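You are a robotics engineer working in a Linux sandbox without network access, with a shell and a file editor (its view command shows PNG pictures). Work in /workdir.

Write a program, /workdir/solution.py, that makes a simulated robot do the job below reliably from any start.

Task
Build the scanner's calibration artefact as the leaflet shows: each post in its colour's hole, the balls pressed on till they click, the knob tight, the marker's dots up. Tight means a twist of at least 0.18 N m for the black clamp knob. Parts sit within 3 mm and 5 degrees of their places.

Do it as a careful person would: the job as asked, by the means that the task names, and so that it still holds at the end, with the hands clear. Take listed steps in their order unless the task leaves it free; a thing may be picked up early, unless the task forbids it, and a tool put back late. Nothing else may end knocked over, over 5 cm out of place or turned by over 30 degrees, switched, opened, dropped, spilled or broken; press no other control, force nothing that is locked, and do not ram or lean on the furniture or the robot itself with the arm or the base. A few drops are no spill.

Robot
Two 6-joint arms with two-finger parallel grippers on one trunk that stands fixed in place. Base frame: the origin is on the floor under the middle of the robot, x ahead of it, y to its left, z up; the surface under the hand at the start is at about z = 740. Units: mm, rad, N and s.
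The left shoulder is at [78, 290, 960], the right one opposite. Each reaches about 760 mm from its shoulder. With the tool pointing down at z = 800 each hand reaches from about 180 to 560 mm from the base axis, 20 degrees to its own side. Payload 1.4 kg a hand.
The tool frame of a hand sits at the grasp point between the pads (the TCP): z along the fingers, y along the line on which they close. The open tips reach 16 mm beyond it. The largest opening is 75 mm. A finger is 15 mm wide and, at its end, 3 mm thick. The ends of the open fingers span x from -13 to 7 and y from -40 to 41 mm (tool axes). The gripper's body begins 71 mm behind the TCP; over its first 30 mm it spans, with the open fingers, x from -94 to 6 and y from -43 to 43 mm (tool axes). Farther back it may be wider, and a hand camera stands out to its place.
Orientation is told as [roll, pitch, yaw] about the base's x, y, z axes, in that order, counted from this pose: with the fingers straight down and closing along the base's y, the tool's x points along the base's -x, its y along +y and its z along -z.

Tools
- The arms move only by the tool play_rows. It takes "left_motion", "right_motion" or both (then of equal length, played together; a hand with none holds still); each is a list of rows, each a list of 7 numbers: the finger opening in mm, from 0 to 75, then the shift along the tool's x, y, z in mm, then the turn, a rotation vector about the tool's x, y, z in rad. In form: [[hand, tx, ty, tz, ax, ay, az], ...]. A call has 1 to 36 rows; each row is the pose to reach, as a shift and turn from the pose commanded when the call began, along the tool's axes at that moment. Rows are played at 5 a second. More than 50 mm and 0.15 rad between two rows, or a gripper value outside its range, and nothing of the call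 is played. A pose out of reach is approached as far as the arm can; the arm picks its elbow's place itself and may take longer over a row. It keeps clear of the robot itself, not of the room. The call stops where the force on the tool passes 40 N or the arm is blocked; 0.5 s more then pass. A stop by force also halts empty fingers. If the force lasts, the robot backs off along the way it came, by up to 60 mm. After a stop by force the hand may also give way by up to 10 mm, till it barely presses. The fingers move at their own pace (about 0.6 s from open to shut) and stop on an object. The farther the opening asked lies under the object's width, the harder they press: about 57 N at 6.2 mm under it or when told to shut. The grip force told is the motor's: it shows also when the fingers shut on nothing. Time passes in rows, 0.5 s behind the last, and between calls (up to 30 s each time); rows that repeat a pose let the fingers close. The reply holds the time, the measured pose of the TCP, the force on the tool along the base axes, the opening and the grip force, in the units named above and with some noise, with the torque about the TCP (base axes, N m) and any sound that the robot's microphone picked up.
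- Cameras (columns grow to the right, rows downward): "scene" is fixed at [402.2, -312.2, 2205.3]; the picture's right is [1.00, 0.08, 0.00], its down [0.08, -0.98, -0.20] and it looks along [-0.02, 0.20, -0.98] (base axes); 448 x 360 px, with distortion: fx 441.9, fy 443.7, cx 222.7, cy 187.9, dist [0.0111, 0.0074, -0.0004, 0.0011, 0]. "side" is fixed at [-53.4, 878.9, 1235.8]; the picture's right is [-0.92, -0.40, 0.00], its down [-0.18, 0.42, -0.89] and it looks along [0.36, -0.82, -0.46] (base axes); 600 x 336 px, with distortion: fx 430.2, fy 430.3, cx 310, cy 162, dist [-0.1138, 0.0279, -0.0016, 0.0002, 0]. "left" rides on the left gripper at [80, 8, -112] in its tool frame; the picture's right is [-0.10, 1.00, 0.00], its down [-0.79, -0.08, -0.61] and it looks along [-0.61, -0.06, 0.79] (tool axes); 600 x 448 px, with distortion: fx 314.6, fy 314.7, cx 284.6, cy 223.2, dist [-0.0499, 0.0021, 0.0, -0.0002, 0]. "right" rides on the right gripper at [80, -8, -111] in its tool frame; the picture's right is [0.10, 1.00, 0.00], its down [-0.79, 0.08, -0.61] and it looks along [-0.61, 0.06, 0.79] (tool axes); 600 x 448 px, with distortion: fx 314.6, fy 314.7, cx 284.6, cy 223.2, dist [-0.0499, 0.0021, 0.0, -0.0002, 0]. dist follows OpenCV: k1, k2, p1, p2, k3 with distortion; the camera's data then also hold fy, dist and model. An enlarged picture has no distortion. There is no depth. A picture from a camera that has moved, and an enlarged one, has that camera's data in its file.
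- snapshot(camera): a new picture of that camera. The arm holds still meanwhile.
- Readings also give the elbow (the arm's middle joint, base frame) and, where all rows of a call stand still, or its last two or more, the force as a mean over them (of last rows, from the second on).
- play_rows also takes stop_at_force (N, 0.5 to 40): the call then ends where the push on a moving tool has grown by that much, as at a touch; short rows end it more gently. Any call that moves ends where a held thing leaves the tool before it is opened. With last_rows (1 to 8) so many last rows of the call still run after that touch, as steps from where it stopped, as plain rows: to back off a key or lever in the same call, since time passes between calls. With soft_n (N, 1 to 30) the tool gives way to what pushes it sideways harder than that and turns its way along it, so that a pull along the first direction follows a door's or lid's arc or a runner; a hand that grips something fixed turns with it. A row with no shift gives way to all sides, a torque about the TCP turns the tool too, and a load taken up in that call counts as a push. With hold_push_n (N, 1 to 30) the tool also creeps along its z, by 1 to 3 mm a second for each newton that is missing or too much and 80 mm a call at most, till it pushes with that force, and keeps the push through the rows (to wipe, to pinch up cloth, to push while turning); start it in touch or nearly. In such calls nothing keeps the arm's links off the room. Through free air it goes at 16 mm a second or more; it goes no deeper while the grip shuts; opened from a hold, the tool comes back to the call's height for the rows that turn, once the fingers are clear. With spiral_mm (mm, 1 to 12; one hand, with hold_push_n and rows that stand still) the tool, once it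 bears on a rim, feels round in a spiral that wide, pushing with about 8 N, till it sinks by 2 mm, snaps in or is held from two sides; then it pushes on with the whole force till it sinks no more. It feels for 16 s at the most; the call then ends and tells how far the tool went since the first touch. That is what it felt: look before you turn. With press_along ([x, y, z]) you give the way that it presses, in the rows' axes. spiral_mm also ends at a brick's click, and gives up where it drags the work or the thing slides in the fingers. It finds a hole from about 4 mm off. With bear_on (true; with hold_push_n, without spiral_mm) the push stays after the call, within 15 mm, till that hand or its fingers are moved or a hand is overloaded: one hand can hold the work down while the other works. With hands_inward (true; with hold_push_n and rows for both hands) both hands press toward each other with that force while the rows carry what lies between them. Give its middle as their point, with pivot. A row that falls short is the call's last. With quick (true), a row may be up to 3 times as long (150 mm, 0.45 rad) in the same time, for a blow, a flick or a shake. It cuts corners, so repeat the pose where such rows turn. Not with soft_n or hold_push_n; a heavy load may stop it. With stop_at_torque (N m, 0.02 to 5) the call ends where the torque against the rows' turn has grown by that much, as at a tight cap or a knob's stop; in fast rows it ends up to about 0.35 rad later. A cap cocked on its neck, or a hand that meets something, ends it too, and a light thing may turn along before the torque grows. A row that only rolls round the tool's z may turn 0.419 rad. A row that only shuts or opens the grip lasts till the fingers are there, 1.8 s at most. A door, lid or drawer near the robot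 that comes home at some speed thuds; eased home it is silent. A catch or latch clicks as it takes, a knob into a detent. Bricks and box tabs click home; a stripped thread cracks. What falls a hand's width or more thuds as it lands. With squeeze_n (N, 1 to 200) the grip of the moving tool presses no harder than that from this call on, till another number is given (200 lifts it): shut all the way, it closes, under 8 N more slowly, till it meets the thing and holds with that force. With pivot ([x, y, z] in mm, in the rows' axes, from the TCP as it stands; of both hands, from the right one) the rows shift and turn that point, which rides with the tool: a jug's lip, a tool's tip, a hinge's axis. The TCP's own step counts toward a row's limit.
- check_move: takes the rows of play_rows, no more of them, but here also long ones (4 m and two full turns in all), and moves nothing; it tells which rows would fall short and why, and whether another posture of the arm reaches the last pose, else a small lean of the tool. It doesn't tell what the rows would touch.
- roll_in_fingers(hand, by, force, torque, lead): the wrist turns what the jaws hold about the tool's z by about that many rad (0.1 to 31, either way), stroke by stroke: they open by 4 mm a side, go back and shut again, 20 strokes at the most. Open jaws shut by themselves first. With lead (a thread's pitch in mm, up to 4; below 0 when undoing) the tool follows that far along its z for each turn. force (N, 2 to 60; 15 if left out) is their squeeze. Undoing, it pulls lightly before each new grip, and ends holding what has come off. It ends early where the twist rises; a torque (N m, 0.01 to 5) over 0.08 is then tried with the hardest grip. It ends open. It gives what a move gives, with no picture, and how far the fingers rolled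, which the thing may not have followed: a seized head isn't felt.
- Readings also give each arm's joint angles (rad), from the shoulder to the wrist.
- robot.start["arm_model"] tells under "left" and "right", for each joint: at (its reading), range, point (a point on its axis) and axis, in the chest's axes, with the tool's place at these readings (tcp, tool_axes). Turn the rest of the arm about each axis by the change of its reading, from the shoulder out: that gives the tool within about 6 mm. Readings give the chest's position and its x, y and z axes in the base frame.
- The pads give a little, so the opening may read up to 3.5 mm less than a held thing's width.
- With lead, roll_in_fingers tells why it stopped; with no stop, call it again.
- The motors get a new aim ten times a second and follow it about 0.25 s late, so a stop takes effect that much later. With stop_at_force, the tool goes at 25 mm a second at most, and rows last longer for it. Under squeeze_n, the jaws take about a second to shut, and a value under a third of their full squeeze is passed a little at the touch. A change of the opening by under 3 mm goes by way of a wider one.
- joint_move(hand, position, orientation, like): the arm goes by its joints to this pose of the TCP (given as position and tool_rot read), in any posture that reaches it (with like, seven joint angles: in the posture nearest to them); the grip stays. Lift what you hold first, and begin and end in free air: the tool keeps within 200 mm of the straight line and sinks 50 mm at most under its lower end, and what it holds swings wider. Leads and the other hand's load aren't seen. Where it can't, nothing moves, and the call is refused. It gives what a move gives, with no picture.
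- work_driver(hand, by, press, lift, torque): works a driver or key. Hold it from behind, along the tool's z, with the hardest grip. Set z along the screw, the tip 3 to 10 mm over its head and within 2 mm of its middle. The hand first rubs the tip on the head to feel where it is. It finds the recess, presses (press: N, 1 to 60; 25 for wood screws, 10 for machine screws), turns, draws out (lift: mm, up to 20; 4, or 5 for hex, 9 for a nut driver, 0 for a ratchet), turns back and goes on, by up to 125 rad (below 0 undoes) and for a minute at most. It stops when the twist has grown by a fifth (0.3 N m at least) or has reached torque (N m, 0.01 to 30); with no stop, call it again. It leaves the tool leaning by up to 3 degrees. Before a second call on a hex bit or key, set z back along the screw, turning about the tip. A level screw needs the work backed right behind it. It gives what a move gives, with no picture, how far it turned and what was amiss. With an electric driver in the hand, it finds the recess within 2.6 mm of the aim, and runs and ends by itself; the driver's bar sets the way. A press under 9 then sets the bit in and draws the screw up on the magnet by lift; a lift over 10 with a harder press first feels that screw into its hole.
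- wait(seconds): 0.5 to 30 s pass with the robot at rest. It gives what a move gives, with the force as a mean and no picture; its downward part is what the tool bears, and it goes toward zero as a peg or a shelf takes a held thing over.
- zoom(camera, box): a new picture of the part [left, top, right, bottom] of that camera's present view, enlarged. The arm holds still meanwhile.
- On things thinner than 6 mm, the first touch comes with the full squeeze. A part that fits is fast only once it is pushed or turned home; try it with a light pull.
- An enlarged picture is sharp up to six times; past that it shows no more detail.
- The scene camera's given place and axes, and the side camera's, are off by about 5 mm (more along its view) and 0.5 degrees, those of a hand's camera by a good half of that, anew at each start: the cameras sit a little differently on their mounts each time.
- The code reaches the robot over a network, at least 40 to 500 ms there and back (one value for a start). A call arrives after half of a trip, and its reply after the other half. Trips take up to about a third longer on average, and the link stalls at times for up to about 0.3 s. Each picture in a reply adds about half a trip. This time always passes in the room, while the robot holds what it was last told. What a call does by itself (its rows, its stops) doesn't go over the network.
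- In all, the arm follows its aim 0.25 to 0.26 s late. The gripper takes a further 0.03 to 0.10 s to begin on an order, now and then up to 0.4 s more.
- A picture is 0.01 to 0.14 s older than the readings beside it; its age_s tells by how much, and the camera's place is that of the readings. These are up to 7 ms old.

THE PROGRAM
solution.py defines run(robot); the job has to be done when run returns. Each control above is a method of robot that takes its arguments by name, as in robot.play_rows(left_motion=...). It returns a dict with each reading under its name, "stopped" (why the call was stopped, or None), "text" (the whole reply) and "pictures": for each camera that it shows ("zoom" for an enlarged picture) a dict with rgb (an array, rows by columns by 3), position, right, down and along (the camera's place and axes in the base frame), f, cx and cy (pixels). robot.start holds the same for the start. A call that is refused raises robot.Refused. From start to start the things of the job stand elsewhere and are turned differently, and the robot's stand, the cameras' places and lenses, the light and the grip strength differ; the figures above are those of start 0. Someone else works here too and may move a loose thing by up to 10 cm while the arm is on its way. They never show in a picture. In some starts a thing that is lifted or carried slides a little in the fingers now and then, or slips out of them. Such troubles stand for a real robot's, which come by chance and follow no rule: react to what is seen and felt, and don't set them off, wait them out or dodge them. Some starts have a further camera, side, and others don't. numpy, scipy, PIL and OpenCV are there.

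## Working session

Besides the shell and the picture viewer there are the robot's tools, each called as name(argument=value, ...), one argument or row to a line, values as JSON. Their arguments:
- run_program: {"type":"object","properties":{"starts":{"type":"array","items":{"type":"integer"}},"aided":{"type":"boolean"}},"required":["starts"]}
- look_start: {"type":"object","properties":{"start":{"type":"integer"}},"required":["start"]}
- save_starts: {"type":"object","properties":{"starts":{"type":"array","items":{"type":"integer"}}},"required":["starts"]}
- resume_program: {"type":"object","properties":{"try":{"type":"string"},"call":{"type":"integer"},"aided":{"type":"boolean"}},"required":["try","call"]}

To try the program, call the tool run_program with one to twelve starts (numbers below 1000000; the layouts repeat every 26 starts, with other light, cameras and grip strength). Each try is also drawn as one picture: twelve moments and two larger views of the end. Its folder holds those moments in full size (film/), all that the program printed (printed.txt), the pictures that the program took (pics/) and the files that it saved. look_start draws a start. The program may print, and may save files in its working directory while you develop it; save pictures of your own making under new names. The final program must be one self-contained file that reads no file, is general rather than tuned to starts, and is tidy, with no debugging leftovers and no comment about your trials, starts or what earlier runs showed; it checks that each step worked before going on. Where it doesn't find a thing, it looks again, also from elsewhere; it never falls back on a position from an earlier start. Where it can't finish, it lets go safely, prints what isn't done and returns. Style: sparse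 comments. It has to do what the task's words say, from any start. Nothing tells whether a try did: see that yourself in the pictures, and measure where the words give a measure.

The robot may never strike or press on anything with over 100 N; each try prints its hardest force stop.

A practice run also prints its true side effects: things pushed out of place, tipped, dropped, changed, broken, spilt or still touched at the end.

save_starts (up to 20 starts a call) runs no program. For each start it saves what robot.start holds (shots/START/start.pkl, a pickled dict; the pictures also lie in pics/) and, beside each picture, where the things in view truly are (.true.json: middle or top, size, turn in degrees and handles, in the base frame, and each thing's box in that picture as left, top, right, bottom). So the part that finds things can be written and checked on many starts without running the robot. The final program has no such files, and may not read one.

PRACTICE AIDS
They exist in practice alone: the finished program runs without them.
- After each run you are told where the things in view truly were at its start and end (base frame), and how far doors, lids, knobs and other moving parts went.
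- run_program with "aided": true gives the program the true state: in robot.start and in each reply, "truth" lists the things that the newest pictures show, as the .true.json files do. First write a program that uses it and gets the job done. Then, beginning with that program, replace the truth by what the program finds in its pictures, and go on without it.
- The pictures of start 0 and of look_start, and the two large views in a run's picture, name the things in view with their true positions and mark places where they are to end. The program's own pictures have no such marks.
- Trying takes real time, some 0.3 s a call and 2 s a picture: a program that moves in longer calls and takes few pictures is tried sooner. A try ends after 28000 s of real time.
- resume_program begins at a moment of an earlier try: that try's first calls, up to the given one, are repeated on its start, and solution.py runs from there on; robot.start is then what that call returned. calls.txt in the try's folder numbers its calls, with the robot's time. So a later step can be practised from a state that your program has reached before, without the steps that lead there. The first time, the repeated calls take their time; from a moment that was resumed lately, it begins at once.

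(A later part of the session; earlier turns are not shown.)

```bash
cd /workdir && sed -n 380,720p src/k_job.py
```

```text
        arm, part, T = move.arm, move.part, move.part.T @ move.grip
        part.inspected, part.set_aside = False, move.target is not None
        tips, heights = apply(T, hand_shape(move.width).skin)[:, 2].min(), apply(part.T, part.shape.skin)[:, 2]
        hover, rise = shifted(T, (heights.max() - tips + 20) * UP), np.clip(8 + heights.min() - tips, 0, 7)
        self.travel(arm, hover)
        arm.settle(arm.solve(hover))
        arm.glide(shifted(T, rise * UP))
        fit = self.sight(arm, part, 6)
        if fit.support > 0.8 * ENOUGH[family(part.kind)] and fit.count > 25:
            part.T = self.eyes[arm].T @ fit.T
        T = part.T @ move.grip
        note("around", gap(shifted(T, rise * UP), arm.T) * [1, 1, 1, 57, 57, 57], fit.count)  # dev
        if norm((T - arm.T)[:2, 3]) > 8:
            arm.glide(shifted(arm.T, 15 * UP))
        off = arm.close_in(T, not is_round(part.kind), rise)
        if off < 8:
            arm.squeeze(0.0)
        note("shut", arm.width, gap(T, arm.T) * [1, 1, 1, 57, 57, 57])  # dev
        if abs(arm.width - part_width(part.kind)) > 4.5:
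            arm.barred.append(T)
            raise Trouble(f"the fingers missed the {part.kind}")
        self.held, self.holder, self.source, self.plain = part, arm, part.T, 0.0
        self.H = squared(part.kind, inv(arm.T) @ part.T)
        return move

    def lift(self):
        lying = self.held.kind == "ball" and self.held.T[2, 2] < 0.9
        self.holder.glide(shifted(self.holder.T, 35 * UP))
        self.sight_held(3, spin=0.1 * lying)

    def let_go(self, arm, kind):
        arm.relax()
        arm.squeeze(opening(kind, 0.6))
        self.held = None
        arm.glide(shifted(arm.T, 45 * UP))

    def rest_for(self, target):
        """Where to rest the held part: at target or nearly, else anywhere free, else where it came from."""
        part, choices = self.held, []
        if target is not None:
            middle, closing = pose(apply(target, part.shape.middle)), (target @ inv(self.H))[:3, 1]
            choices = [[middle @ pose(R=rz(yaw) @ turn(tilt * closing)) @ inv(middle) @ target for yaw in yaws for tilt in tilts]
                       for yaws, tilts in (([0], [0]), ([-0.25, -0.12, 0.12, 0.25], [0]), ([-0.12, 0, 0.12], [-0.06, 0.06]))]
        relief = Relief(self.things())
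        spots = free_spots(part.kind, self.things(), relief)
        choices += [rest_poses(part.kind, R, spots, relief) for R in RESTS[family(part.kind)][:2]]
        stances = (self.stance(poses, care=care) for poses in choices if poses for care in (0.3, -0.6))
        return next((T for T in stances if T is not None), self.source)

    def put_down(self, target=None):
        arm, part, T = self.holder, self.held, self.rest_for(target)
        self.travel(arm, shifted(T, 30 * UP) @ inv(self.H))
        self.sight_held(4)
        arm.settle(arm.solve(shifted(T, 30 * UP) @ inv(self.H)))
        for depth in (3, 8):
            arm.glide(shifted(T, -depth * UP) @ inv(self.H), 4)
            if self.height(T) > -1.5:
                break
        note("put down", T[:3, 3], T[2, 2], target is not None and gap(target, T)[:3], self.height(T))  # dev
        part.T = shifted(T, ((arm.T @ self.H)[:3, 3] - T[:3, 3]) * [1, 1, 0])
        self.let_go(arm, part.kind)

    # Fitting

    def height(self, goal, point=(0, 0, 0)):
        return apply(self.holder.T @ self.H, point)[2] - apply(goal, point)[2]

    def measure(self, step, slack, seated=False):
        """The held part's goal, from a look at both it and the base, and its point that meets the base first."""
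        arm, part = self.holder, self.held
        part.T = arm.T @ self.H
        picture = self.eyes[arm].picture(part.middle - (0.3 * part.shape.reach + 4) * UP, 2 * part.shape.reach + 50)
        self.sight_held(slack, picture, seated)
        B = self.sight_base(arm, step.mate + step.entry * UP, [part], [picture])
        part.T = arm.T @ self.H
        goal = step.goal(B, part.T)
        dev_rel(self, step, goal, "seated" if seated else "look")  # dev
        return goal, apply(inv(goal) @ B, step.mate)

    def aim(self, step, miss):
        """Hover with the held part just over its place, and line it up by sight, so that q1 alone takes it in."""
        arm = self.holder
        for look in range(4):
            goal, tip = self.measure(step, 4 if look == 0 else 1)
            aside = rz(heading(arm.T) + np.pi) @ [*miss, 0]
            point, gate = apply(self.H, tip), shifted(goal, aside + (step.entry - 1) * UP)
            T = gate @ inv(self.H)
            dq, over = arm.solve(T) - arm.q - arm.slack, self.height(gate, tip)
            note("aim", apply(gate, tip) - apply(arm.T, point), np.degrees(dq))  # dev
            if self.snapped(step):
                break
            if norm(gap(arm.T, T)[:3]) > 55 or norm(gap(arm.T, T)[3:]) > 0.2:
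                raise Trouble(f"the {step.kind} is far from its place")
            before = arm.q
            if look < 2 and (np.abs(dq) > SETTLED * [1.5, 1, 1.4, 2.5, 2.5, 3]).any():
                if over < 17:
                    arm.dip(point, over - 23)
                arm.settle(arm.solve(T))
            if not 6.5 < self.height(gate, tip) < 15:
                arm.dip(point, self.height(gate, tip) - 10.5)
            arm.nudge(point, apply(gate, tip), None if is_round(step.kind) else T, within=AIM[family(step.kind)] + 0.05 * look)
            if norm(gap(arm.at(before), arm.at(arm.q))[:3]) < 5 * AIM[family(step.kind)]:
                break
        return goal, tip

    def snapped(self, step):
        return step.kind == "ball" and self.holder.clicked

    def outside(self, step, goal, tip):
        return self.height(goal, tip) > step.entry - min(4.5, 0.6 * step.entry) and not self.snapped(step)

    def touch(self, step):
        """The held part stands on the rim of its place: what a look makes of that height is the error in its distance."""
        goal, tip = self.measure(step, 2)
        level = self.height(goal, tip) - step.entry
        slope = unit(self.eyes[self.holder].T[:3, 3] - self.held.middle)[2]
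        note("touch", level, slope, self.depth[family(step.kind)], apply(self.held.T, tip) - apply(goal, tip))  # dev
        if abs(level) < 3:
            depth = self.depth[family(step.kind)] + 0.4 * level * slope / (slope ** 2 + 0.08)
            self.depth[family(step.kind)] = np.clip(depth, -3, 3)
        self.holder.dip(apply(self.H, tip), level - 10)

    def sink(self, step, goal):
        """Lower an engaged part; where it sticks, the wrist wiggles under a light push."""
        arm, stuck = self.holder, 0
        while self.height(goal) > 2.5 and stuck < 4 and not self.snapped(step):
            before = self.height(goal)
            way = min(before + 2, 16)
            arm.glide(shifted(arm.T, -way * UP), 4)
            if before - self.height(goal) < 0.4 * way - 1:
                stuck += 1
                arm.push(apply(arm.T, self.H[:3, 3]), 5, roll=0.8 if is_round(step.kind) else 1.0 + 0.4 * stuck)
                arm.relax()
            note("sink", self.height(goal), stuck)  # dev
            stuck += 0.3

    def press(self, step, goal):
        """Take an engaged part home. Tells whether it got there."""
        arm = self.holder
        self.sink(step, goal)
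        for force in step.forces if self.height(goal) < 7 else ():
            if force == step.forces[0] or not self.snapped(step):
                arm.push(apply(arm.T, self.H[:3, 3]), force, shake=float(force < 14))
                note("pressed", force, self.height(goal))  # dev
        arm.relax()
        if step.kind == "ball":
            return arm.clicked
        goal, _ = self.measure(step, 3, seated=True)
        note("IN PLACE?", gap(goal, self.held.T) * [1, 1, 1, 57, 57, 57], step.holds(goal, self.held.T, self.eyes[arm].T))  # dev
        return step.holds(goal, self.held.T, self.eyes[arm].T)

    def seat(self, step, goal=None):
        """Put the held part in its place, unless it has engaged at goal already; it is still held afterwards."""
        arm, arm.clicked = self.holder, False
        for miss in MISSES:
            if goal is None:
                goal, tip = self.aim(step, miss)
                if not self.snapped(step):
                    arm.dip(apply(self.H, tip), self.height(goal, tip) - step.entry + 10)
                note("pecked", apply(arm.T @ self.H, tip) - apply(goal, tip) - step.entry * UP)  # dev
                dev_rel(self, step, goal, "pecked")  # dev
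                if self.outside(step, goal, tip):
                    arm.push(apply(arm.T @ self.H, tip), 4)
                    note("shaken", apply(arm.T @ self.H, tip) - apply(goal, tip) - step.entry * UP)  # dev
                    dev_rel(self, step, goal, "shaken")  # dev
                    arm.relax()
                if self.outside(step, goal, tip):
                    self.touch(step)
                    goal = None
                    continue
                arm.relax()
            if step.kind == "knob" or self.press(step, goal):
                return
            arm.glide(shifted(arm.T, (step.entry + 12 - self.height(goal)) * UP))
            goal = None
        arm.barred.append(arm.T)
        raise Trouble(f"the {step.kind} does not go in")

    def confirm(self, arm, step, part):
        """See that a part which was let go sits in its place."""
        for look in range(3):
            if look:
                arm.glide(shifted(arm.T @ pose(R=rz(0.2 * (-1) ** look)), 10 * UP))
            seen, T, goal = self.sight_placed(arm, step, part, 0.04)
            if seen and step.holds(goal, T, self.eyes[arm].T) and (step.kind != "ball" or arm.clicked):
                return
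        self.placed = None
        if not seen:
            raise Lost(f"the {part.kind} has left its place")
        part.T, part.inspected = T, True
        raise Trouble(f"the {part.kind} is not home")

    # The knob

    def turning_stance(self, part):
        """The arm, the grip and the first and last yaw of a long stroke about the stud."""
        relief, yaws = Relief(self.things(part)), np.radians(np.arange(360, -360, -6))
        foot, options = apply(self.base.T, [*STUD, 3 * THICK]), []
        for arm, lean, care in itertools.product(self.arms, np.radians(np.arange(0, 49, 6)), (3.0, 1.4, 0.6)):
            G = pose(18.5 * UP, tool_axes(0, lean)) @ pose([1, 0, -7])
            run = longest(np.isfinite(stance_cost(arm, relief, pose(foot, rz(yaws)) @ G, 50, 0, care)))
            if len(run) > 4:
                options.append((min(len(run), 34) - 14 * lean + 14 * np.log(care), arm, G, yaws[run[0]], yaws[run[-1]]))
        if not options:
            raise Trouble("no hand can turn the knob")
        return max(options, key=lambda o: o[0])[1:]

    def tighten(self, step, part):
        """Screw the knob down, stroke by stroke, till two strokes in a row end on its torque."""
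        arm, G, first, last = self.turning_stance(part)
        note("turning", arm.hand, np.degrees([first, last, np.arccos(-G[2, 2])]))  # dev
        arm.grip, stops, turned = 50, 0, 0.0
        self.travel(arm, pose(part.T[:3, 3] + 40 * UP, rz(first)) @ G)

        def sweep(start, end, sink, **options):
            t = np.linspace(0, 1, 2 + int(abs(end - start) / 0.11))[1:]
            return arm.follow(arm.solve(pose(foot - sink * t[:, None] * UP, rz(start + t * (end - start))) @ G), **options)

        while turned < 10 * 2 * np.pi:
            seen, T, goal = self.sight_placed(arm, step, part, 0.01)
            if not seen or norm((T - goal)[:2, 3]) > 7:
                if turned:
                    raise Trouble("the hand has lost sight of the knob")
                self.placed = None
                raise Lost("the knob has left the stud")
            rise = np.clip(T[2, 3] - goal[2, 3], 0, 6)
            foot = goal[:3, 3] + rise * UP
            part.T, grasp = pose(foot), pose(foot, rz(first)) @ G
            if norm(grasp[:3, 3] - arm.T[:3, 3]) > 3.5 and arm.close_in(grasp, False) > 8:
                raise Trouble("the fingers do not get round the knob")
            arm.squeeze(0.0)
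            if abs(arm.width - part_width("knob")) > 4:
                raise Trouble("the fingers missed the knob")
            stopped = sweep(first, last, 3.0, stop_at_torque=TIGHT)
            now = (first + last) / 2 + wrap(heading(arm.T @ inv(G)) - (first + last) / 2)
            note("stroke", np.degrees(first - now), np.degrees(turned), arm.reply[arm.hand + "_torque"], stopped)  # dev
            turned += max(first - now, 0.5)
            stops = stops + 1 if "torque" in (stopped or "") else 0
            if stops > 1 + (rise > 3) and first - now < 0.6:
                self.let_go(arm, "knob")
                part.T = goal
                return arm
            arm.relax()
            arm.squeeze(50)
            sweep(now, first, 0.0)
        raise Trouble("the knob does not get tight")

    # The job

    def place(self, step, enough):
        """Take a part to its place and let it go, or else to a rest on its way there."""
        goal = None
        if not self.held:
            move = self.fetch(step, enough)
            goal = step.goal(self.base.T, move.part.T)
            if move.target is not None or not step.engaged(goal, move.part.T):
                goal = None
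                self.lift()
            if move.target is not None:
                return self.put_down(move.target)
        arm, part = self.holder, self.held
        if goal is None:
            stances = (self.stance(self.base.T @ step.T, LEANS.get(step.kind, 0.25), care) for care in (1.0, 0.3, -0.6))
            T = next((T for T in stances if T is not None), None) if part.kind == step.kind else None
            if T is None:
                return self.put_down()
            self.travel(arm, shifted(T, (step.entry + 24) * UP) @ inv(self.H))
        try:
            self.seat(step, goal)
        except Trouble:
            if self.held and not self.snapped(step):
                raise
        part.T = arm.T @ self.H if self.held else step.goal(self.base.T, part.T)
        self.placed = part
        self.let_go(arm, part.kind)

    def build(self, step, enough):
        if not self.placed:
            self.place(step, enough)
        part = self.placed
        if part:
            self.confirm(self.tighten(step, part) if step.kind == "knob" else self.holder, step, part)
            self.loose, self.placed = [t for t in self.loose if t is not part], None
            self.built.append(step)
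            keep("final", step=STEPS.index(step), truth=tru(step.kind), base=tru("base"), call=DEV["robot"].n)  # dev

    def withdraw(self):
        """Lift the hands off whatever they are at."""
        for arm in self.arms:
            if not arm.parked:
                arm.relax()
                if not (self.held and self.holder is arm):
                    arm.squeeze(min(75, max(arm.grip, arm.width + 14)))
                if arm.T[2, 3] < 930:
                    arm.glide(shifted(arm.T, 45 * UP))

    def recover(self, trouble, again):
        self.withdraw()
        self.check_hold()
        if isinstance(trouble, Lost):
            self.park()
            self.survey()
        elif self.held and again:
            self.put_down()

    def prepare(self):
        for arm in self.arms:
            arm.play([PARK] * 3)
        for _ in range(3):
            self.park()
            self.survey()
            if all([self.calibrate(arm) for arm in self.arms]):
                return
        raise Trouble("the hands' cameras do not find the base")

    def finish(self, step):
        trouble, count = None, 0
        for arm in self.arms:
            arm.barred = []
        for attempt in range(20):
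            try:
                if trouble:
                    self.recover(trouble, count % 2 == 0)
                trouble = None
                self.build(step, 10 + 4 * (attempt - count))
            except (Trouble, self.robot.Refused) as error:
                trouble, count = error, count + 1
                note("TROUBLE", repr(error), tru(step.kind))  # dev
                save(self, f"trouble{DEV['robot'].n}", trouble=repr(error))  # dev
            if step in self.built:
                return
        raise Trouble(f"gave up on the {step.kind}: {trouble}")

    def close(self):
        """Put down what is held and take the hands away."""
        for action in (self.withdraw, self.check_hold, lambda: self.held and self.put_down(), self.park):
            try:
                action()
            except (Trouble, self.robot.Refused) as error:
                print("While clearing away:", error)
```

```bash
cd /workdir && cat src/h_world.py src/j_plan.py
```

```text
class Thing:
    def __init__(self, kind, T):
        self.kind, self.shape, self.T = kind, SHAPES[kind], T
        self.inspected, self.set_aside = False, False

    @property
    def middle(self):
        return apply(self.T, self.shape.middle)


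class Eye:
    """A hand's camera, and the calibration of its arm from sightings of things that were surveyed."""

    def __init__(self, robot, arm):
        self.robot, self.arm, self.sightings = robot, arm, []
        data = robot.start["pictures"][arm.hand]
        self.lens, self.cast = View(data), colour_cast(data["rgb"])
        self.told = inv(self.lens.T) @ read_pose(robot.start, arm.hand)
        fit = Fit([Picture(data, self.cast)], finger_shape(arm.width), inv(arm.mount), [2.0] * 3 + [0.004] * 3, search=5)
        arm.mount = inv(fit.T)
        # The offsets are small, and with the arm's shift they leave the fingers about right in the middle of the table.
        points, axes, T = arm_frames(arm.hand, ik(arm.hand, pose([380, 170 * SIDE[arm.hand], 800], DOWN))[0])
        errors = np.eye(9)
        errors[6:, :6] = np.cross(axes, T[:3, 3] - points).T
        self.prior = errors.T @ np.diag(np.array([0.01, 0.01, 0.01, 0.06, 0.03, 0.05, 14, 12, 5]) ** -2) @ errors

    @property
    def T(self):
        return self.arm.T @ self.arm.mount

    def picture(self, at=None, span=None):
        """A picture from the hand; with at and span (mm), an enlarged one of that spot."""
        hand, lens = self.arm.hand, self.lens
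        if at is None:
            reply = self.robot.snapshot(camera=hand)
        else:
            P = apply(inv(self.T), at)
            half = lens.size / 2 * np.clip(span * lens.f[0] / abs(P[2]) / lens.size[1], 0.2, 1.0)
            middle = np.clip(lens.pixel(P), half, lens.size - half)
            corners = [int(v) for v in (*(middle - half), *(middle + half))]
            reply = self.robot.zoom(camera=hand, box=corners)
        self.arm.listen(reply)
        picture = Picture(reply["pictures"][hand if at is None else "zoom"], self.cast)
        before = self.arm.T  # dev
        self.arm.q = ik(hand, picture.T @ self.told, least_bend=0)[0]
        if norm(gap(before, self.arm.T)[:3]) > 0.7: note("CREPT", self.arm.T[:3, 3] - before[:3, 3])  # dev
        picture.T = self.T
        return picture

    def hiding(self, things=()):
        """The hand and these things, in the camera's axes."""
        back = inv(self.T)
        return [(hand_shape(round(self.arm.width)), inv(self.arm.mount))] + [(t.shape, back @ t.T) for t in things]

    def learn(self, seen, known, noise):
        """Fit the arm's offsets anew, with one more thing seen at one pose (camera axes) and known at another."""
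        arm = self.arm
        self.sightings = [s for s in self.sightings if np.abs(s[0] - arm.q).max() > 0.12 or s[3][3] != noise[3]]
        self.sightings.append((arm.q + arm.slack, arm.mount @ seen, known, np.array(noise, float)))
        x = np.r_[arm.offset, arm.shift]
        for stage in range(5):
            A, b = self.prior, -self.prior @ x
            for q, X, W, sigma in self.sightings:
                points, axes, T = arm_frames(arm.hand, q + x[:6])
                S = T @ X
                J = np.c_[np.vstack([np.cross(axes, S[:3, 3] - points).T, axes.T]), np.eye(6)[:, :3]] / sigma[:, None]
                e = np.r_[W[:3, 3] - S[:3, 3] - x[6:], turn_of(W @ inv(S))] / sigma
                w = 1 / (1 + e @ e / 30) if stage > 1 else 1.0
                A, b = A + w * J.T @ J, b + w * J.T @ e
            x += np.linalg.solve(A, b)
        arm.offset, arm.shift = x[:6], x[6:]


def wide_fit(picture, shape, guess, others, search, rolls, sizes):
    """The best of several fits, started turned about the line of sight and nearer or farther."""
    middle, starts = apply(guess, shape.middle), []
    for roll, size in itertools.product(rolls, sizes):
        T = shifted(pose(R=turn(roll * unit(middle))) @ guess, (size - 1) * middle)
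        trace = Trace(picture, shape, T, others)
        if len(trace.P) > 8:
            score, grid = trace.shifts(search * trace.scale)
            mid = trace.uv.mean(0)
            starts.append((score.max(), pose(R=swing(picture.ray(mid), picture.ray(mid + grid[score.argmax()]))) @ T))
    fits = []
    for T in [T for _, T in sorted(starts, key=lambda s: -s[0])[:3]] or [guess]:
        for _ in range(2):
            fit = Fit([picture], shape, T, [15] * 3 + [0.08] * 3, others)
            T = fit.T
        fits.append(fit)
    return max(fits, key=lambda f: f.support)


# The way that a ball's collar points. Votes are for each of a set of ways, in the camera's axes.

WAYS = directions(3000)[600:]


def in_view(fit, P):
    seen = fit.pictures[0].inside(fit.pictures[0].pixel(P), 2)
    for other, S in fit.others:
        back = inv(S)
        seen &= other.first_hit(back[:3, 3], apply(back, P), 1.0)[0] > 1.01
    return seen


def edge_votes(fit, ways):
    """Sharp edges along the collar's rim and sides."""
    picture, centre = fit.pictures[0], apply(fit.T, BALL_Z * UP)
    scale, sight, D = picture.f[0] / norm(centre), unit(centre), ways[:, None]
    u, a = unit(np.cross(D, sight)), np.linspace(0, 2 * np.pi, 32, endpoint=False)[:, None]
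    out = np.cos(a) * u + np.sin(a) * np.cross(D, u)
    sides = [h * D + s * COLLAR * u for h in (15.0, 16.3, 17.6, 18.9) for s in (-1, 1)]
    P, along = np.hstack([BALL_Z * D + COLLAR * out, *sides]), np.hstack([np.cross(D, out), *[D] * 8])
    length = np.c_[1.57 * ((out @ sight < 0) | (D @ sight < 0)), np.full((len(D), 8), 2.0)]
    beside = np.linalg.norm(np.cross(P, sight), axis=-1) - BALL_R
    length *= (np.abs(beside) > 0.3 + 2.5 / scale) & ((beside > 0) | (P @ sight < 0))
    length[length > 0] *= in_view(fit, centre + P[length > 0])
    uv = picture.pixel(centre + P)
    tangent = (picture.pixel(centre + P + along) - uv) / scale
    normal, near = unit(tangent)[..., ::-1] * [1, -1], max(1.0, 0.5 * scale)

    def slope(k):
        a, b = (sample(picture.vivid, uv + (k + d) * normal) for d in (-1, 1))
        return np.sqrt(((a - b) ** 2).mean(-1)) / (4 + 0.024 * (a + b).mean(-1))

    edge = np.maximum(np.max([slope(k) for k in (-near, 0, near)], 0) - 0.35 * (slope(-near - 3) + slope(near + 3)), 0)
    return ((edge / (1 + edge) - np.where(beside > 0, 0.2, 0.35)) * length * np.linalg.norm(tangent, axis=-1)).sum(1)


def colour_votes(fit, ways):
    """Colours beside the sphere that are no mere shade of its surroundings."""
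    picture, centre = fit.pictures[0], apply(fit.T, BALL_Z * UP)
    ring = circle(np.zeros(3), centre, 1.0, 0.07)[0]
    P = np.arange(BALL_R + 0.7, BALL_R + 5.6, 0.7)[:, None, None] * ring
    close, far = (np.log(sample(picture.smooth, picture.pixel(centre + Q)) + 8) for Q in (P, np.array([24 * ring, 27 * ring])))
    d = close[:, None] - np.vstack([np.roll(far, k, 1) for k in range(-10, 11, 5)])
    light = d.mean(-1)
    odd = (3 * d.var(-1) / (0.02 + 0.04 * np.abs(light)) ** 2 + (np.maximum(light, 0) / 0.08) ** 2).min(1).ravel()
    P, across = P.reshape(-1, 3), unit(np.cross(ways, centre))
    x, y, facing = unit(np.cross(centre, across)) @ P.T, across @ P.T, np.abs(ways @ unit(centre))[:, None]
    end = BALL_Z * np.sqrt(1 - facing ** 2) + facing * np.sqrt(np.maximum(COLLAR ** 2 - y * y, 0))
    return ((np.abs(y) < COLLAR) & (x > 0) & (x < end)) @ ((odd / (1 + odd) - 0.35) * in_view(fit, centre + P))


def pointed(T, way):
    """A ball's pose, turned about its centre so that its collar points that way."""
    R = swing(-T[:3, 2], way) @ T[:3, :3]
    return pose(apply(T, BALL_Z * UP) - BALL_Z * R[:, 2], R)


def dots_amiss(fit):
    """Whether the marker's large face in view is the other one than the fit has it."""
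    picture, eye = fit.pictures[0], inv(fit.T)[:3, 3]
    if abs(eye[2] - 11) < 25:
        return False
    dots, gaps = (apply(fit.T, [(x, y, 22 * (eye[2] > 11)) for x in at for y in at]) for at in ((-12.9, 0, 12.9), (-6.45, 6.45)))
    dark, light = (np.median(sample(picture.smooth, picture.pixel(P)[None]).mean(-1)) for P in (dots, gaps))
    note("dots", dark, light, eye[2] > 11)  # dev
    return (light > 1.2 * dark) != (eye[2] > 11)


# Room for the hands, and the choice of grips.

CELL, CORNER = 2.0, np.array([-300.0, -1000.0])
SWELL = (3, 6, 12, 24)
WALL, SHELF = 650.0, np.array([165.0, 428.0, 859.0])
LEANS = {"ball": 0.42, "knob": 0.0}


class Relief:
    """The heights of everything in the room, as maps swollen sideways by several margins."""

    def __init__(self, things):
        xy = CORNER + CELL * np.dstack(np.meshgrid(np.arange(650), np.arange(1000), indexing="ij"))
        x, y = xy[..., 0], np.abs(xy[..., 1])
        z = np.select([np.hypot(x - 60, y - 300) < 50, (x < 150) & (y < 415)], [1000, 845], TABLE_Z).astype(np.float32)
        for thing in things:
            P = apply(thing.T, thing.shape.skin)
            (a, b), (c, d) = self.cell(P.min(0) - 4), self.cell(P.max(0) + 4)
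            part = xy[a:c, b:d].reshape(-1, 2)
            if len(part):
                z[a:c, b:d] = np.maximum(z[a:c, b:d], ground([thing], np.c_[part, part[:, 0]]).reshape(c - a, d - b))
        self.maps = [cv2.dilate(z, cv2.getStructuringElement(cv2.MORPH_ELLIPSE, (r + 1 - r % 2,) * 2)) for r in SWELL]

    @staticmethod
    def cell(P):
        return np.clip((P[..., :2] - CORNER) / CELL + 0.5, 0, [649, 999]).astype(int)

    def clearance(self, P, level):
        """How far points lie above whatever is near them."""
        cells = self.cell(P)
        return P[..., 2] - self.maps[level][cells[..., 0], cells[..., 1]]


@functools.lru_cache(None)
def hand_points(width):
    """Points on the fingers, the body, the camera and the wrist, and the room that each needs below it."""
    palm = [(x, y, -66) for x in np.linspace(-94, 6, 7) for y in np.linspace(-45, 45, 7)]
    stalk = [(x, y, -110) for x in (15, 30, 45, 60) for y in (-10, 10)]
    lumps = [Globe(r, at).skin() for r, at in ((23, (84, 0, -118)), (48, WRIST_IN_TOOL), (50, (-44, 0, -240)))]
    P = np.unique(np.vstack([hand_shape(width).skin, palm, stalk, *lumps]).round(1), axis=0)
    return P, 1.2 + 0.045 * (16 - P[:, 2])


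def body_room(hand, q, width):
    """For a stack of readings: how far the hand stays from where the robot keeps clear of its shelf and its arm."""
    joints, _, T = arm_frames(hand, q)
    points = hand_points(width)[0]
    P = apply(T, points[points[:, 2] > -142])
    x, y, z = P[..., 0], np.abs(P[..., 1]), P[..., 2]
    shelf = np.maximum(np.maximum(x - SHELF[0], y - SHELF[1]), z - SHELF[2])
    column = np.maximum(np.hypot(x - 60, y - 300) - 68, z - 950)
    P, along = P - joints[1][:, None], unit(joints[2] - joints[1])[:, None]
    upper = np.linalg.norm(P - (P * along).sum(-1, keepdims=True).clip(0, UPPER) * along, axis=-1) - 54
    return np.minimum(np.minimum(shelf, column), upper).min(1)


def part_width(kind):
    return float(np.ptp(SHAPES[kind].skin[:, 1]))


def opening(kind, care=1.0):
    return min(75, round(part_width(kind) + 10 + 8 * max(care, 0)))


def symmetries(kind):
    n = 24 if is_round(kind) else 4 if kind == "marker" else 2
    return pose(R=rz(2 * np.pi * np.arange(n) / n))


@functools.lru_cache(None)
def grips(kind):
    """Tool poses in the part's axes, closing along its y unless it is a ball, and how poor a hold each one gives."""
    top = SHAPES[kind].skin[:, 2].max()
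    points = {"block": [(x, z, 11, abs(x) / 15 + (z - 6) / 4) for x in (-14, 0, 14) for z in (6, 7.5, 9, 10.5)],
              "marker": [(x, z, d, abs(x) / 10 + abs(z - 11) / 8 + d / 10) for x in (-6, 0, 6) for z in (11, 15) for d in (7, 11)],
              "knob": [(0, 18, d, d / 10) for d in (7, 11)],
              "ball": [(0, BALL_Z, d, d / 6) for d in (4, 8)],
              "post": [(0, z, d, d / 6 + abs(z - 0.62 * top) / 40) for z in np.arange(top - 16, 27, -7) for d in (4, 10, 12)]}
    hand = hand_points(opening(kind))[0]
    poses, costs = [], []
    for x, z, depth, cost in points[family(kind)]:
        leans = np.radians(np.arange(-48, 61, 6) if family(kind) == "block" else np.arange(-180, 180, 6))
        for lean, skew in itertools.product(leans, (0, -0.25, 0.25, -0.5, 0.5) if kind == "ball" else (0,)):
            G = pose([x, 0, z], rx(skew) @ tool_axes(0, lean)) @ pose([2, 0, -depth])
            if SHAPES[kind].distance(apply(G, hand)).min() > 4:
                poses.append(G)
                costs.append(cost + 8 * abs(skew))
    return np.array(poses), np.array(costs)


def lean_of(T):
    return np.arctan2(-T[..., 2, 0], -T[..., 2, 2])


def stance_cost(arm, relief, T, width, lean=0.25, care=1.0):
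    """How poor each of a stack of tool poses is: little reach or room to spare, or leaning otherwise than by lean.

    care scales what must be left to spare.
    """
    q, margin = arm.reach(T)
    raised, spare = arm.reach(shifted(T, 35 * UP))
    margin = np.minimum(margin, spare + 0.03)
    able = (margin > 0.05 * care) & (T[..., 2, 2] < -0.4 - 0.1 * care) & (np.abs(T[..., 2, 1]) < 0.45)
    cost = np.full(margin.shape, np.inf)
    if able.any():
        S, q, (points, room) = T[able], q[able], hand_points(width)
        P = apply(S, points)
        inside = (np.abs(P[..., 1]) < WALL).all(1)
        free = [(relief.clearance(P, level) > min(care, 1) * room).all(1) & inside for level in range(3)]
        body, close = np.full(len(S), 99.0), free[0] & (S[:, 0, 3] < 380)
        if close.any():
            body[close] = np.minimum(body_room(arm.hand, q[close], width), body_room(arm.hand, raised[able][close], width) + 2)
        off = np.abs(lean_of(S) - lean)
        cost[able] = (np.select(free[::-1], [0, 0.7, 3], np.inf) + np.where(body > 3 * care - 2, 4 * ramp(body, 20, 0) ** 2, np.inf) +
                      4 * ramp(margin[able], 0.2, 0.05) ** 2 + 0.3 * np.abs(q[:, 5]) + np.abs(q[:, 4] - np.pi / 2) +
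                      4 * off ** 2 + 20 * S[:, 2, 1] ** 2)
        for B in arm.barred:
            cost[able] += 4 * ((np.linalg.norm(S[:, :3, 3] - B[:3, 3], axis=1) < 45) & ((S[:, :3, :3] * B[:3, :3]).sum((1, 2)) > 2.93))
    return cost


class Rest:
    """A part's pose, with the cost of holding it there for each arm, grip and equivalent pose.

    With tips, the fingers may also meet the part's sides aslant; shutting sets it straight.
    """

    def __init__(self, arms, relief, kind, T, care, lean=0.25, tips=(0,)):
        self.holds = np.tile(symmetries(kind), (len(tips), 1, 1))[None] @ grips(kind)[0][:, None]
        tips = np.repeat(tips, len(symmetries(kind)))
        self.tools = T @ self.holds @ pose(11 * UP, rx(tips)) @ pose(-11 * UP)
        self.cost = np.array([stance_cost(arm, relief, self.tools, opening(kind, care), lean, care) for arm in arms])
        self.cost += 20 * np.abs(tips)

    def best(self, a, g):
        """The tool's pose, and how it then holds the part."""
        s = self.cost[a, g].argmin()
        return self.tools[g, s], self.holds[g, s]


def free_spots(kind, things, relief):
    """Level places among the kit where a part could rest, the handiest first."""
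    corners = np.vstack([apply(t.T, t.shape.skin) for t in things if family(t.kind) in ("tray", "base")])
    sides, ring = ConvexHull(corners[:, :2]).equations, circle(np.zeros(3), UP, 16, 6)[0]
    found, spots = [], []
    for x, y in itertools.product(range(230, 620, 15), range(-540, 541, 15)):
        z = -relief.clearance(np.vstack([ring, 0.5 * ring]) + [x, y, 0], 0)
        if np.ptp(z) < 0.5 and z[0] < TABLE_Z + 3 + (TRAY if is_round(kind) else PLATE) and (sides @ [x, y, 1]).max() < 10:
            found.append((abs(np.hypot(x - 60, abs(y) - 300) - 370) + 0.15 * abs(y), np.array([x, y, z[0]])))
    for _, spot in sorted(found, key=lambda f: f[0]):
        if all(norm(spot - other) > 40 for other in spots):
            spots.append(spot)
    return spots


def rest_poses(kind, R, spots, relief):
    """Poses in which a part, turned by R, stands on one of the spots and clear of other things."""
    upright = abs(R[2, 2]) > 0.99
    yaws = [0] if upright and is_round(kind) else np.arange(0, 180, 30) if upright else np.arange(0, 360, 45)
    turned = [resting(kind, rz(np.radians(yaw)) @ R, (0, 0), []) for yaw in yaws]
    poses = []
    for spot, T in itertools.product(spots, turned):
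        T = shifted(T, spot - TABLE_Z * UP)
        P = apply(T, SHAPES[kind].skin) * [1, 1, 0] + spot[2] * UP
        if relief.clearance(P, 2).min() > -0.5 and relief.clearance(P, 0).max() < 0.5:
            poses.append(T)
    return poses[:120]


Move = collections.namedtuple("Move", "cost part arm grip width target", defaults=[None] * 5)


def plan(arms, relief, part, goal, spots, enough, care, direct=True, later=None):
    """The first move of the cheapest way to the goal; a move with a target only rests the part there.

    Rests on the spots are tried till a way costs little enough; later is the relief once the part rests.
    """
    kind, holds, later = part.kind, grips(part.kind)[1], later or relief
    here = Rest(arms, relief, kind, part.T, care, tips=(0,) if is_round(kind) else (0, -0.06, 0.06, -0.12, 0.12))
    if not np.isfinite(here.cost).any():
        return Move(np.inf)
    rests = [Rest(arms, relief, kind, goal, care, LEANS.get(kind, 0.25))]
    rests[0].cost = 1.5 * rests[0].cost + 8 * ramp(np.abs(lean_of(rests[0].tools)), 0.6, 1.0)
    for R in [None] + RESTS[family(kind)][:2] * bool(spots):
        if R is not None:
            rests += [Rest(arms, later, kind, T, care) for T in rest_poses(kind, R, spots, later)]
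        best = np.array([rest.cost.min(-1) for rest in rests])
        left = np.r_[0, np.full(len(rests) - 1, np.inf)]
        for _ in range(3):
            left[1:] = (best[1:] + (best + left[:, None, None]).min(0) + holds).min((1, 2)) + 4
        left[0] = 10 * (kind == "ball" and part.T[2, 2] < 0.9) if direct else np.inf
        total = best + left[:, None, None] + here.cost.min(-1) + holds
        if total.min() < enough * (1 if R is None else 2.5):
            break
    n, a, g = np.unravel_index(total.argmin(), total.shape)
    if not np.isfinite(total[n, a, g]):
        return Move(np.inf)
    tool, hold = here.best(a, g)
    target = rests[n].best(a, g)[0] @ inv(hold) if n else None
    return Move(total[n, a, g], part, arms[a], inv(part.T) @ tool, opening(kind, care), target)
```

```bash
cd /workdir && cat src/x_dev.py src/z_run.py && cat L.py ed.py nt.sh && ls -d 0* | tail -30 && cat pk.py rel2.py && nproc && df -h . | tail -1
```

```text
import pickle, time, sys
np.set_printoptions(precision=2, suppress=True, linewidth=220)
LOG = []
DEV = {}
def note(*a):
    r = DEV.get('robot')
    print(f"[{r.n if r else 0}]", *[f"{v:.2f}" if isinstance(v, float) else v for v in a], file=DEV.setdefault('out', None) or DEV.__setitem__('out', open('notes.txt', 'w')) or DEV['out'], flush=True)
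def keep(tag, **k):
    LOG.append(dict(tag=tag, **k))
class Pk(pickle.Pickler):
    def persistent_id(self, o):
        if isinstance(o, Counted): return ('robot', 0)
        if isinstance(o, type) and globals().get(o.__name__) is o: return ('class', o.__name__)
        if isinstance(o, Step): return ('step', STEPS.index(o))
        if isinstance(o, Shape):
            for k, s in SHAPES.items():
                if s is o: return ('shape', k)
class Up(pickle.Unpickler):
    def persistent_load(self, p):
        return {'robot': lambda k: DEV.get('robot'), 'class': lambda k: globals()[k], 'shape': lambda k: SHAPES[k], 'step': lambda k: STEPS[k]}[p[0]](p[1])
def dump():
    pickle.dump(LOG, open('log.pkl', 'wb'))
def save(job, name, **more):
    job.more = more; job.call = DEV['robot'].n
    with open(name + '.pkl', 'wb') as f: Pk(f).dump(job)
    note('SAVED', name)
def load_job(f):
    job = Up(open('/workdir/runs/' + f + '.pkl', 'rb')).load()
    if 'robot' in DEV: DEV['robot'].n = job.call
    for arm, eye in job.eyes.items():
        if not hasattr(eye, 'told'):
            st = pickle.load(open('/workdir/shots/%s/start.pkl' % f.split('/')[0].split('start')[1], 'rb'))
            eye.told = inv(eye.lens.T) @ read_pose(st, arm.hand)
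    return job
def extra(r):
    return ' | '.join(l for l in r['text'].split('\n') if not l.startswith(('stops so far', 'left_', 'right_', 'chest', 'time_s', 'left joints', 'right joints')))
CAP = dict(calls=1500, minutes=48, step=260)
class Cap(Exception): pass
class StepCap(Exception): pass
FAILED = []
def dev_step(job, step):
    import traceback
    r, i = DEV['robot'], STEPS.index(step)
    if step in job.built or (i < 4 and any(k < i for k in FAILED)) or (i >= 10 and i - 5 in FAILED): return False
    r.budget, n0 = r.n + CAP['step'] + 100 * (i == 3), r.n
    note('STEP', i, step.kind, round((time.time() - r.t0) / 60, 1), 'min')
    try:
        job.finish(step)
        save(job, f'done{i}')
        print(i, end=f':{r.n - n0} ')
    except Cap: raise
    except Exception as e:
        FAILED.append(i)
        note('FAILED', i, repr(e))
        print(f'{i}:FAILED({type(e).__name__})', end=' ')
        if not isinstance(e, (Trouble, StepCap)):
            note(traceback.format_exc()); print(traceback.format_exc()[-400:])
        r.budget, job.placed = r.n + 90, None
        try: job.close()
        except Cap: raise
        except Exception as e: note('close failed', repr(e)); job.held = None
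    r.budget = 1e9
    return False
class Counted:
    def __init__(self, robot):
        self.t0 = time.time(); self.budget = 1e9; self._r = robot; self.n = 0; self.start = robot.start; self.Refused = robot.Refused; DEV['robot'] = self; self.truth = robot.start.get('truth')
    def __getattr__(self, k):
        f = getattr(self._r, k)
        def g(**kw):
            if self.n >= CAP['calls'] or time.time() - self.t0 > 60 * CAP['minutes']: raise Cap()
            if self.n >= self.budget:
                self.budget = self.n + 90
                raise StepCap()
            self.n += 1
            r = f(**kw)
            if k in ('play_rows', 'joint_move'):
                for h in HANDS:
                    if h + '_motion' in kw or kw.get('hand') == h:
                        d = np.delete(r[h + '_joint angles'], 2) - ik(h, read_pose(r, h), least_bend=0)[0]
                        keep('q', call=self.n, hand=h, q=np.array(r[h + '_joint angles']), force=r[h + '_force'], width=r[h + '_grip_width'], t=r['time_s'])
                        if np.abs(d).max() > 0.02: note('QDIFF', np.degrees(d))
            if r.get('truth'): self.truth = r['truth']
            for p in r.get('pictures', {}).values(): p['call'] = self.n
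            if k not in ('snapshot', 'zoom', 'check_move') and extra(r).strip(): note('   reply', k, extra(r)[:260])
            return r
        return g
_pi = Picture.__init__
def _pinit(self, data, cast):
    _pi(self, data, cast); self.call = data.get('call')
Picture.__init__ = _pinit
_fi = Fit.__init__
def _finit(self, pictures, shape, guess, sigma, others=(), search=0.0):
    _fi(self, pictures, shape, guess, sigma, others, search)
    if getattr(pictures[0], 'call', None):
        name = lambda s: next((k for k, v in SHAPES.items() if v is s), None) or ('hand' if len(s.solids) == 7 else 'asm')
        keep(sys._getframe(1).f_code.co_name, calls=[p.call for p in pictures], cast=pictures[0].cast, kind=name(shape), n=len(shape.solids), guess=guess, sigma=sigma, X=self.T,
             support=self.support, others=[(name(s), T, len(s.solids), float(s.skin[:, 1][s.skin[:, 2] > 10].max() * 2 - 4.4) if name(s) == 'hand' else 0) for s, T in others], cam=pictures[0].T, middle=shape.middle)
Fit.__init__ = _finit
NAMES = {'artefact base': 'base', 'long post': 'blue post', 'medium post': 'yellow post', 'short post': 'red post', 'large step block': 'grey block',
         'medium step block': 'orange block', 'small step block': 'green block', 'dot marker block': 'marker', 'reference ball': 'ball', 'black clamp knob': 'knob'}
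def tru(name):
    t = [(x['centre'], x.get('yaw'), x.get('tilt')) for x in DEV['robot'].truth or [] if NAMES.get(x['name']) == name]
    return t
def dev_rel(job, step, goal, what):
    arm = job.holder; T = arm.T @ job.H; m = SHAPES[step.kind].middle
    keep('rel', what=what, step=STEPS.index(step), call=DEV['robot'].n, T=T, goal=goal, cam=job.eyes[arm].T, tool=arm.T, truth=tru(step.kind), base=tru('base'), depth=job.depth[family(step.kind)], hand=arm.hand)


def run(robot):
    robot = Counted(robot)  # dev
    job = Job(robot)
    try:
        job.prepare()
        save(job, "cal")  # dev
        for step in STEPS:
            if not dev_step(job, step): continue  # dev
            job.finish(step)
    except (Trouble, robot.Refused) as error:
        print("Stopped:", error)
    except Cap:  # dev
        return print("CAPPED after", len(job.built))  # dev
    finally:  # dev
        dump()  # dev
    job.close()
    left = [step.kind for step in STEPS if step not in job.built]
    print("Not done: " + ", ".join(left) if left else "The artefact is built.")
for _f in('src/a_geom.py','src/c_cam.py','src/d_shape.py','src/e_kit.py','src/f_fit.py','src/g_arm.py','src/h_world.py','src/i_find.py','src/j_plan.py','src/k_job.py','dv.py'): exec(compile(open('/workdir/'+_f).read(),_f,'exec'))
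def sub(f,a,b):
    s=open('/workdir/src/'+f).read(); assert s.count(a)==1,(f,a,s.count(a)); open('/workdir/src/'+f,'w').write(s.replace(a,b))
def cut(f,a,b,new):
    """replace from the start of a up to (not including) b"""
    s=open('/workdir/src/'+f).read(); assert s.count(a)==1,(f,a,s.count(a)); i=s.index(a); j=s.index(b,i+1) if b else len(s); open('/workdir/src/'+f,'w').write(s[:i]+new+s[j:])
#!/bin/sh
# nt.sh RUN FROM TO [grep -v pattern]
awk -F'[][]' -v a=$2 -v b=$3 '$2>=a && $2<=b' runs/$1/notes.txt | grep -v "${4:-SAVED}" | sed 's/  */ /g; s/\[ /[/g; s/ \]/]/g' | cut -c1-${W:-130}
import re,sys,glob,collections
import numpy as np
S=collections.defaultdict(list)
for f in sorted(glob.glob(f'/workdir/runs/{sys.argv[1]}_*/notes.txt')):
    st=f.split('start')[1].split('/')[0]; cur=None; looks=0
    for l in open(f):
        w=l.split()
        if len(w)<2: continue
        if w[1]=='STEP': cur=[]; S[w[4] if w[4] in('block','post') else w[3]].append((st,int(w[2]),cur)); looks=0
        if cur is None: continue
        if w[1]=='aim': looks+=1
        if w[1]=='pecked': cur.append(f'{looks}'); looks=0
        if w[1]=='touch': cur[-1]+='x'
        if w[1]=='IN' : cur[-1:]=[''.join(cur[-1:])+('' if w[-1]=='True' else '?')]
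        if w[1]=='TROUBLE': cur.append('T'); looks=0
        if w[1]=='put': cur.append('R')
for k,v in S.items(): print(k,' | '.join(f"{s}.{i}:"+re.sub(r'(T,){2,}T?',lambda m:'T*%d,'%m.group(0).count('T'),','.join(c)) for s,i,c in v))
import pickle,sys,numpy as np
np.set_printoptions(precision=1,suppress=True,linewidth=200)
R=pickle.load(open(f'/tmp/rel{sys.argv[1]}.pkl','rb'))
f=lambda v:'('+' '.join('%.1f'%x for x in v)+')'
for a in sys.argv[2:]:
    s,i,*n=map(int,a.split('.')); X=[r for r in R if (r['s'],r['step'])==(s,i)][:(n or [14])[0]]
    print('==',a,X[0]['hand'],'lean %.0f'%X[0]['lean'])
    for r in X:
        e=np.array([0,0,r['entry']]); print(r['call'],r['what'][:4],'tip',f(r['tip']-e),'true tip',f(r['tip']-e-r['err']),'tilt',f(r['tilt']),r['ttilt'],'d %.1f'%r['depth'])
2
/dev/vda        252G  5.6G   76G   7% /ls: cannot access '0*': No such file or directory
```

```bash
cd /workdir
cat src/e_kit.py src/c_cam.py
```

```text
# The kit, in mm. A part's origin is the middle of its underside, the base's the middle of its top.

TABLE_Z, PLATE, TRAY = 740.0, 22.0, 8.0
HOLES = (("red", (-57.0, 0.0)), ("red", (-12.0, -52.0)), ("yellow", (-22.0, 52.0)),
         ("yellow", (-92.0, -52.0)), ("blue", (-92.0, 52.0)))
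STUD, PIN, FRAME = (50.0, 40.0), (74.0, 40.0), (62.0, -40.0)
STUD_TOP, PIN_TOP = 48.0, 35.0
BLOCKS = {"grey": (88.0, 54.0), "orange": (72.0, 44.0), "green": (56.0, 34.0)}
POSTS = {"red": 52.0, "yellow": 74.0, "blue": 96.0}
THICK, SPIGOT, TIP = 12.0, 13.0, 9.0
BALL_R, BALL_Z, COLLAR = 16.0, 20.0, 8.0


def base_shape(ring=13.5, hole=6.1, outer=28.1, inner=23.0, high=7.0):
    solids = [box((-120, -80, -20), (120, 80, 0), "dark")]
    for colour, at in HOLES:
        solids += [disc(ring, 0.1, colour, at), disc(hole, 0.15, "dark", at)]
    x, y = FRAME
    for k in range(4):
        R = rz(k * np.pi / 2)
        corners = [R @ [u, v * u, z] + [x, y, 0] for z in (0, high) for u in (inner, outer) for v in (-1, 1)]
        solids.append(Hull(corners, None, [(6, 7)]))
    solids += [Rod(2.8, 0, STUD_TOP, None, STUD, ""), Rod(2.9, 0, PIN_TOP, None, PIN, "")]
    return Shape(solids)


def block_shape(colour):
    a, b = np.divide(BLOCKS[colour], 2)
    tint = "pale" if colour == "grey" else colour
    return Shape([box((-a, -b, 0), (a, b, THICK), tint)] +
                 [disc(3.5, THICK + 0.05, None, (x, 0)) for x in (-12, 12)], THICK / 2)


def post_shape(colour):
    top = POSTS[colour]
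    return Shape([Rod(8.0, SPIGOT, top - TIP, colour), Rod(6.0, 0, SPIGOT, edges="s"),
                  Rod(3.5, top - TIP, top - 1, edges="s")], top / 2)


def tray_shape(colour, sockets, pins):
    return Shape([box((-140, -120, 0), (140, 120, TRAY), colour)] +
                 [Rod(11.5, TRAY, TRAY + 12, None, at, "t") for at in sockets] +
                 [Rod(3.5, TRAY, TRAY + 9, None, at, "") for at in pins], TRAY)


def leaflet_shape():
    corners = [ry(np.pi / 6) @ p for p in itertools.product((0, 3), (-210, 210), (0, 297))]
    return Shape([Hull(corners, "pale", [(0, 2), (0, 1), (2, 3), (1, 3)])])


SHAPES = {
    "base": base_shape(),
    "leaflet": leaflet_shape(),
    "beige tray": tray_shape("beige", [(85, 75), (85, 0), (85, -75), (10, 75), (10, 0)], [(10, -75)]),
    "blue tray": tray_shape("sky", [], [(95, 75), (95, 0), (95, -75), (25, 75), (25, 0)]),
    "marker": Shape([box((-22, -22, 0), (22, 22, 22), "pale")] +
                    [disc(4.0, 22.05, None, (12.9 * x, 12.9 * y)) for x in (-1, 0, 1) for y in (-1, 0, 1)], 11),
    "knob": Shape([Rod(12.92, 12.8, 24, "dark", edges="bs"), Rod(12.42, 24, 25, "dark", edges="t"),
                   Rod(7.0, 2, 12.8, "dark", edges="s"), Rod(8.8, 0, 2, "dark", edges="bs")], 14),
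    "ball": Shape([Globe(BALL_R, BALL_Z * UP, "pale"), Rod(COLLAR, 0, 7, edges="bs")], BALL_Z),
    **{colour + " block": block_shape(colour) for colour in BLOCKS},
    **{colour + " post": post_shape(colour) for colour in POSTS},
}


PARTS = ["grey block", "orange block", "green block", "knob", "marker", "red post", "red post",
         "yellow post", "yellow post", "blue post"] + ["ball"] * 5
LYING, OVER = ry(np.pi / 2), ry(np.pi)
RESTS = {"block": [np.eye(3)], "marker": [np.eye(3), LYING, OVER], "knob": [np.eye(3), LYING, OVER],
         "post": [np.eye(3), LYING], "ball": [np.eye(3), ry(np.radians(66))]}


def family(kind):
    return kind.split()[-1]


def is_round(kind):
    return family(kind) in ("post", "ball", "knob")


FINGER = ((16, -7, 1.7), (4, -17.5, 4.1), (-10, -26.6, 6.3), (-28, -38, 13.55), (-43, -49, 19.9))


def finger_piece(width, side, levels, lines):
    return Hull([(x, side * (width / 2 + 0.25 + y), z) for z, front, thick in levels
                 for x in (front, 6) for y in (0, thick)], "dark", lines)


def finger_shape(width):
    return Shape([finger_piece(width, side, pair, [(0, 4), (3, 7)])
                  for side in (-1, 1) for pair in zip(FINGER, FINGER[1:])])


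@functools.lru_cache(None)
def hand_shape(width):
    """The fingers and the gripper's body, in the tool's axes."""
    pieces = [(FINGER[0], FINGER[1], FINGER[2]), (FINGER[2], (-43, -52, 20)), ((-41, -70, 21), (-52, -94, 27), (-71, -94, 27))]
    lines = [(0, 4), (1, 5), (2, 6), (3, 7)]
    return Shape([finger_piece(width, side, levels, lines) for side in (-1, 1) for levels in pieces] +
                 [box((-94, -45, -92), (6, 45, -66), "dark")])


def nominal_mount(hand):
    return pose((80, 8 * SIDE[hand], -111.6), rz(np.radians(90 + 5.6 * SIDE[hand])) @ rx(np.radians(-37.78)))


class View:
    """A picture with its lens; points are given in the camera's own axes."""

    def __init__(self, data):
        self.rgb = np.ascontiguousarray(data["rgb"])
        self.f = np.array([data["f"], data.get("fy", data["f"])], float)
        self.c = np.array([data["cx"], data["cy"]], float)
        self.dist = np.array(data.get("dist", np.zeros(5)), float)
        self.T = pose(data["position"], Rotation.from_matrix(
            np.array([data["right"], data["down"], data["along"]]).T).as_matrix())
        self.size = np.array(self.rgb.shape[1::-1])

    def pixel(self, P):
        P = np.asarray(P, float)
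        n = np.clip(P[..., :2] / np.maximum(P[..., 2:], 1e-3), -2.0, 2.0)
        if self.dist.any():
            k1, k2, p1, p2, k3 = self.dist
            x, y = n[..., 0], n[..., 1]
            r = x * x + y * y
            g = 1 + r * (k1 + r * (k2 + r * k3))
            n = np.stack([x * g + 2 * p1 * x * y + p2 * (r + 2 * x * x),
                          y * g + p1 * (r + 2 * y * y) + 2 * p2 * x * y], -1)
        return n * self.f + self.c

    def ray(self, uv):
        uv = np.asarray(uv, float)
        d = np.concatenate([(uv - self.c) / self.f, np.ones(uv.shape[:-1] + (1,))], -1)
        if self.dist.any():
            for _ in range(6):
                d[..., :2] += (uv - self.pixel(d)) / self.f
        return d

    def inside(self, uv, edge=0.0):
        return ((uv >= edge) & (uv <= self.size - 1 - edge)).all(-1)
```

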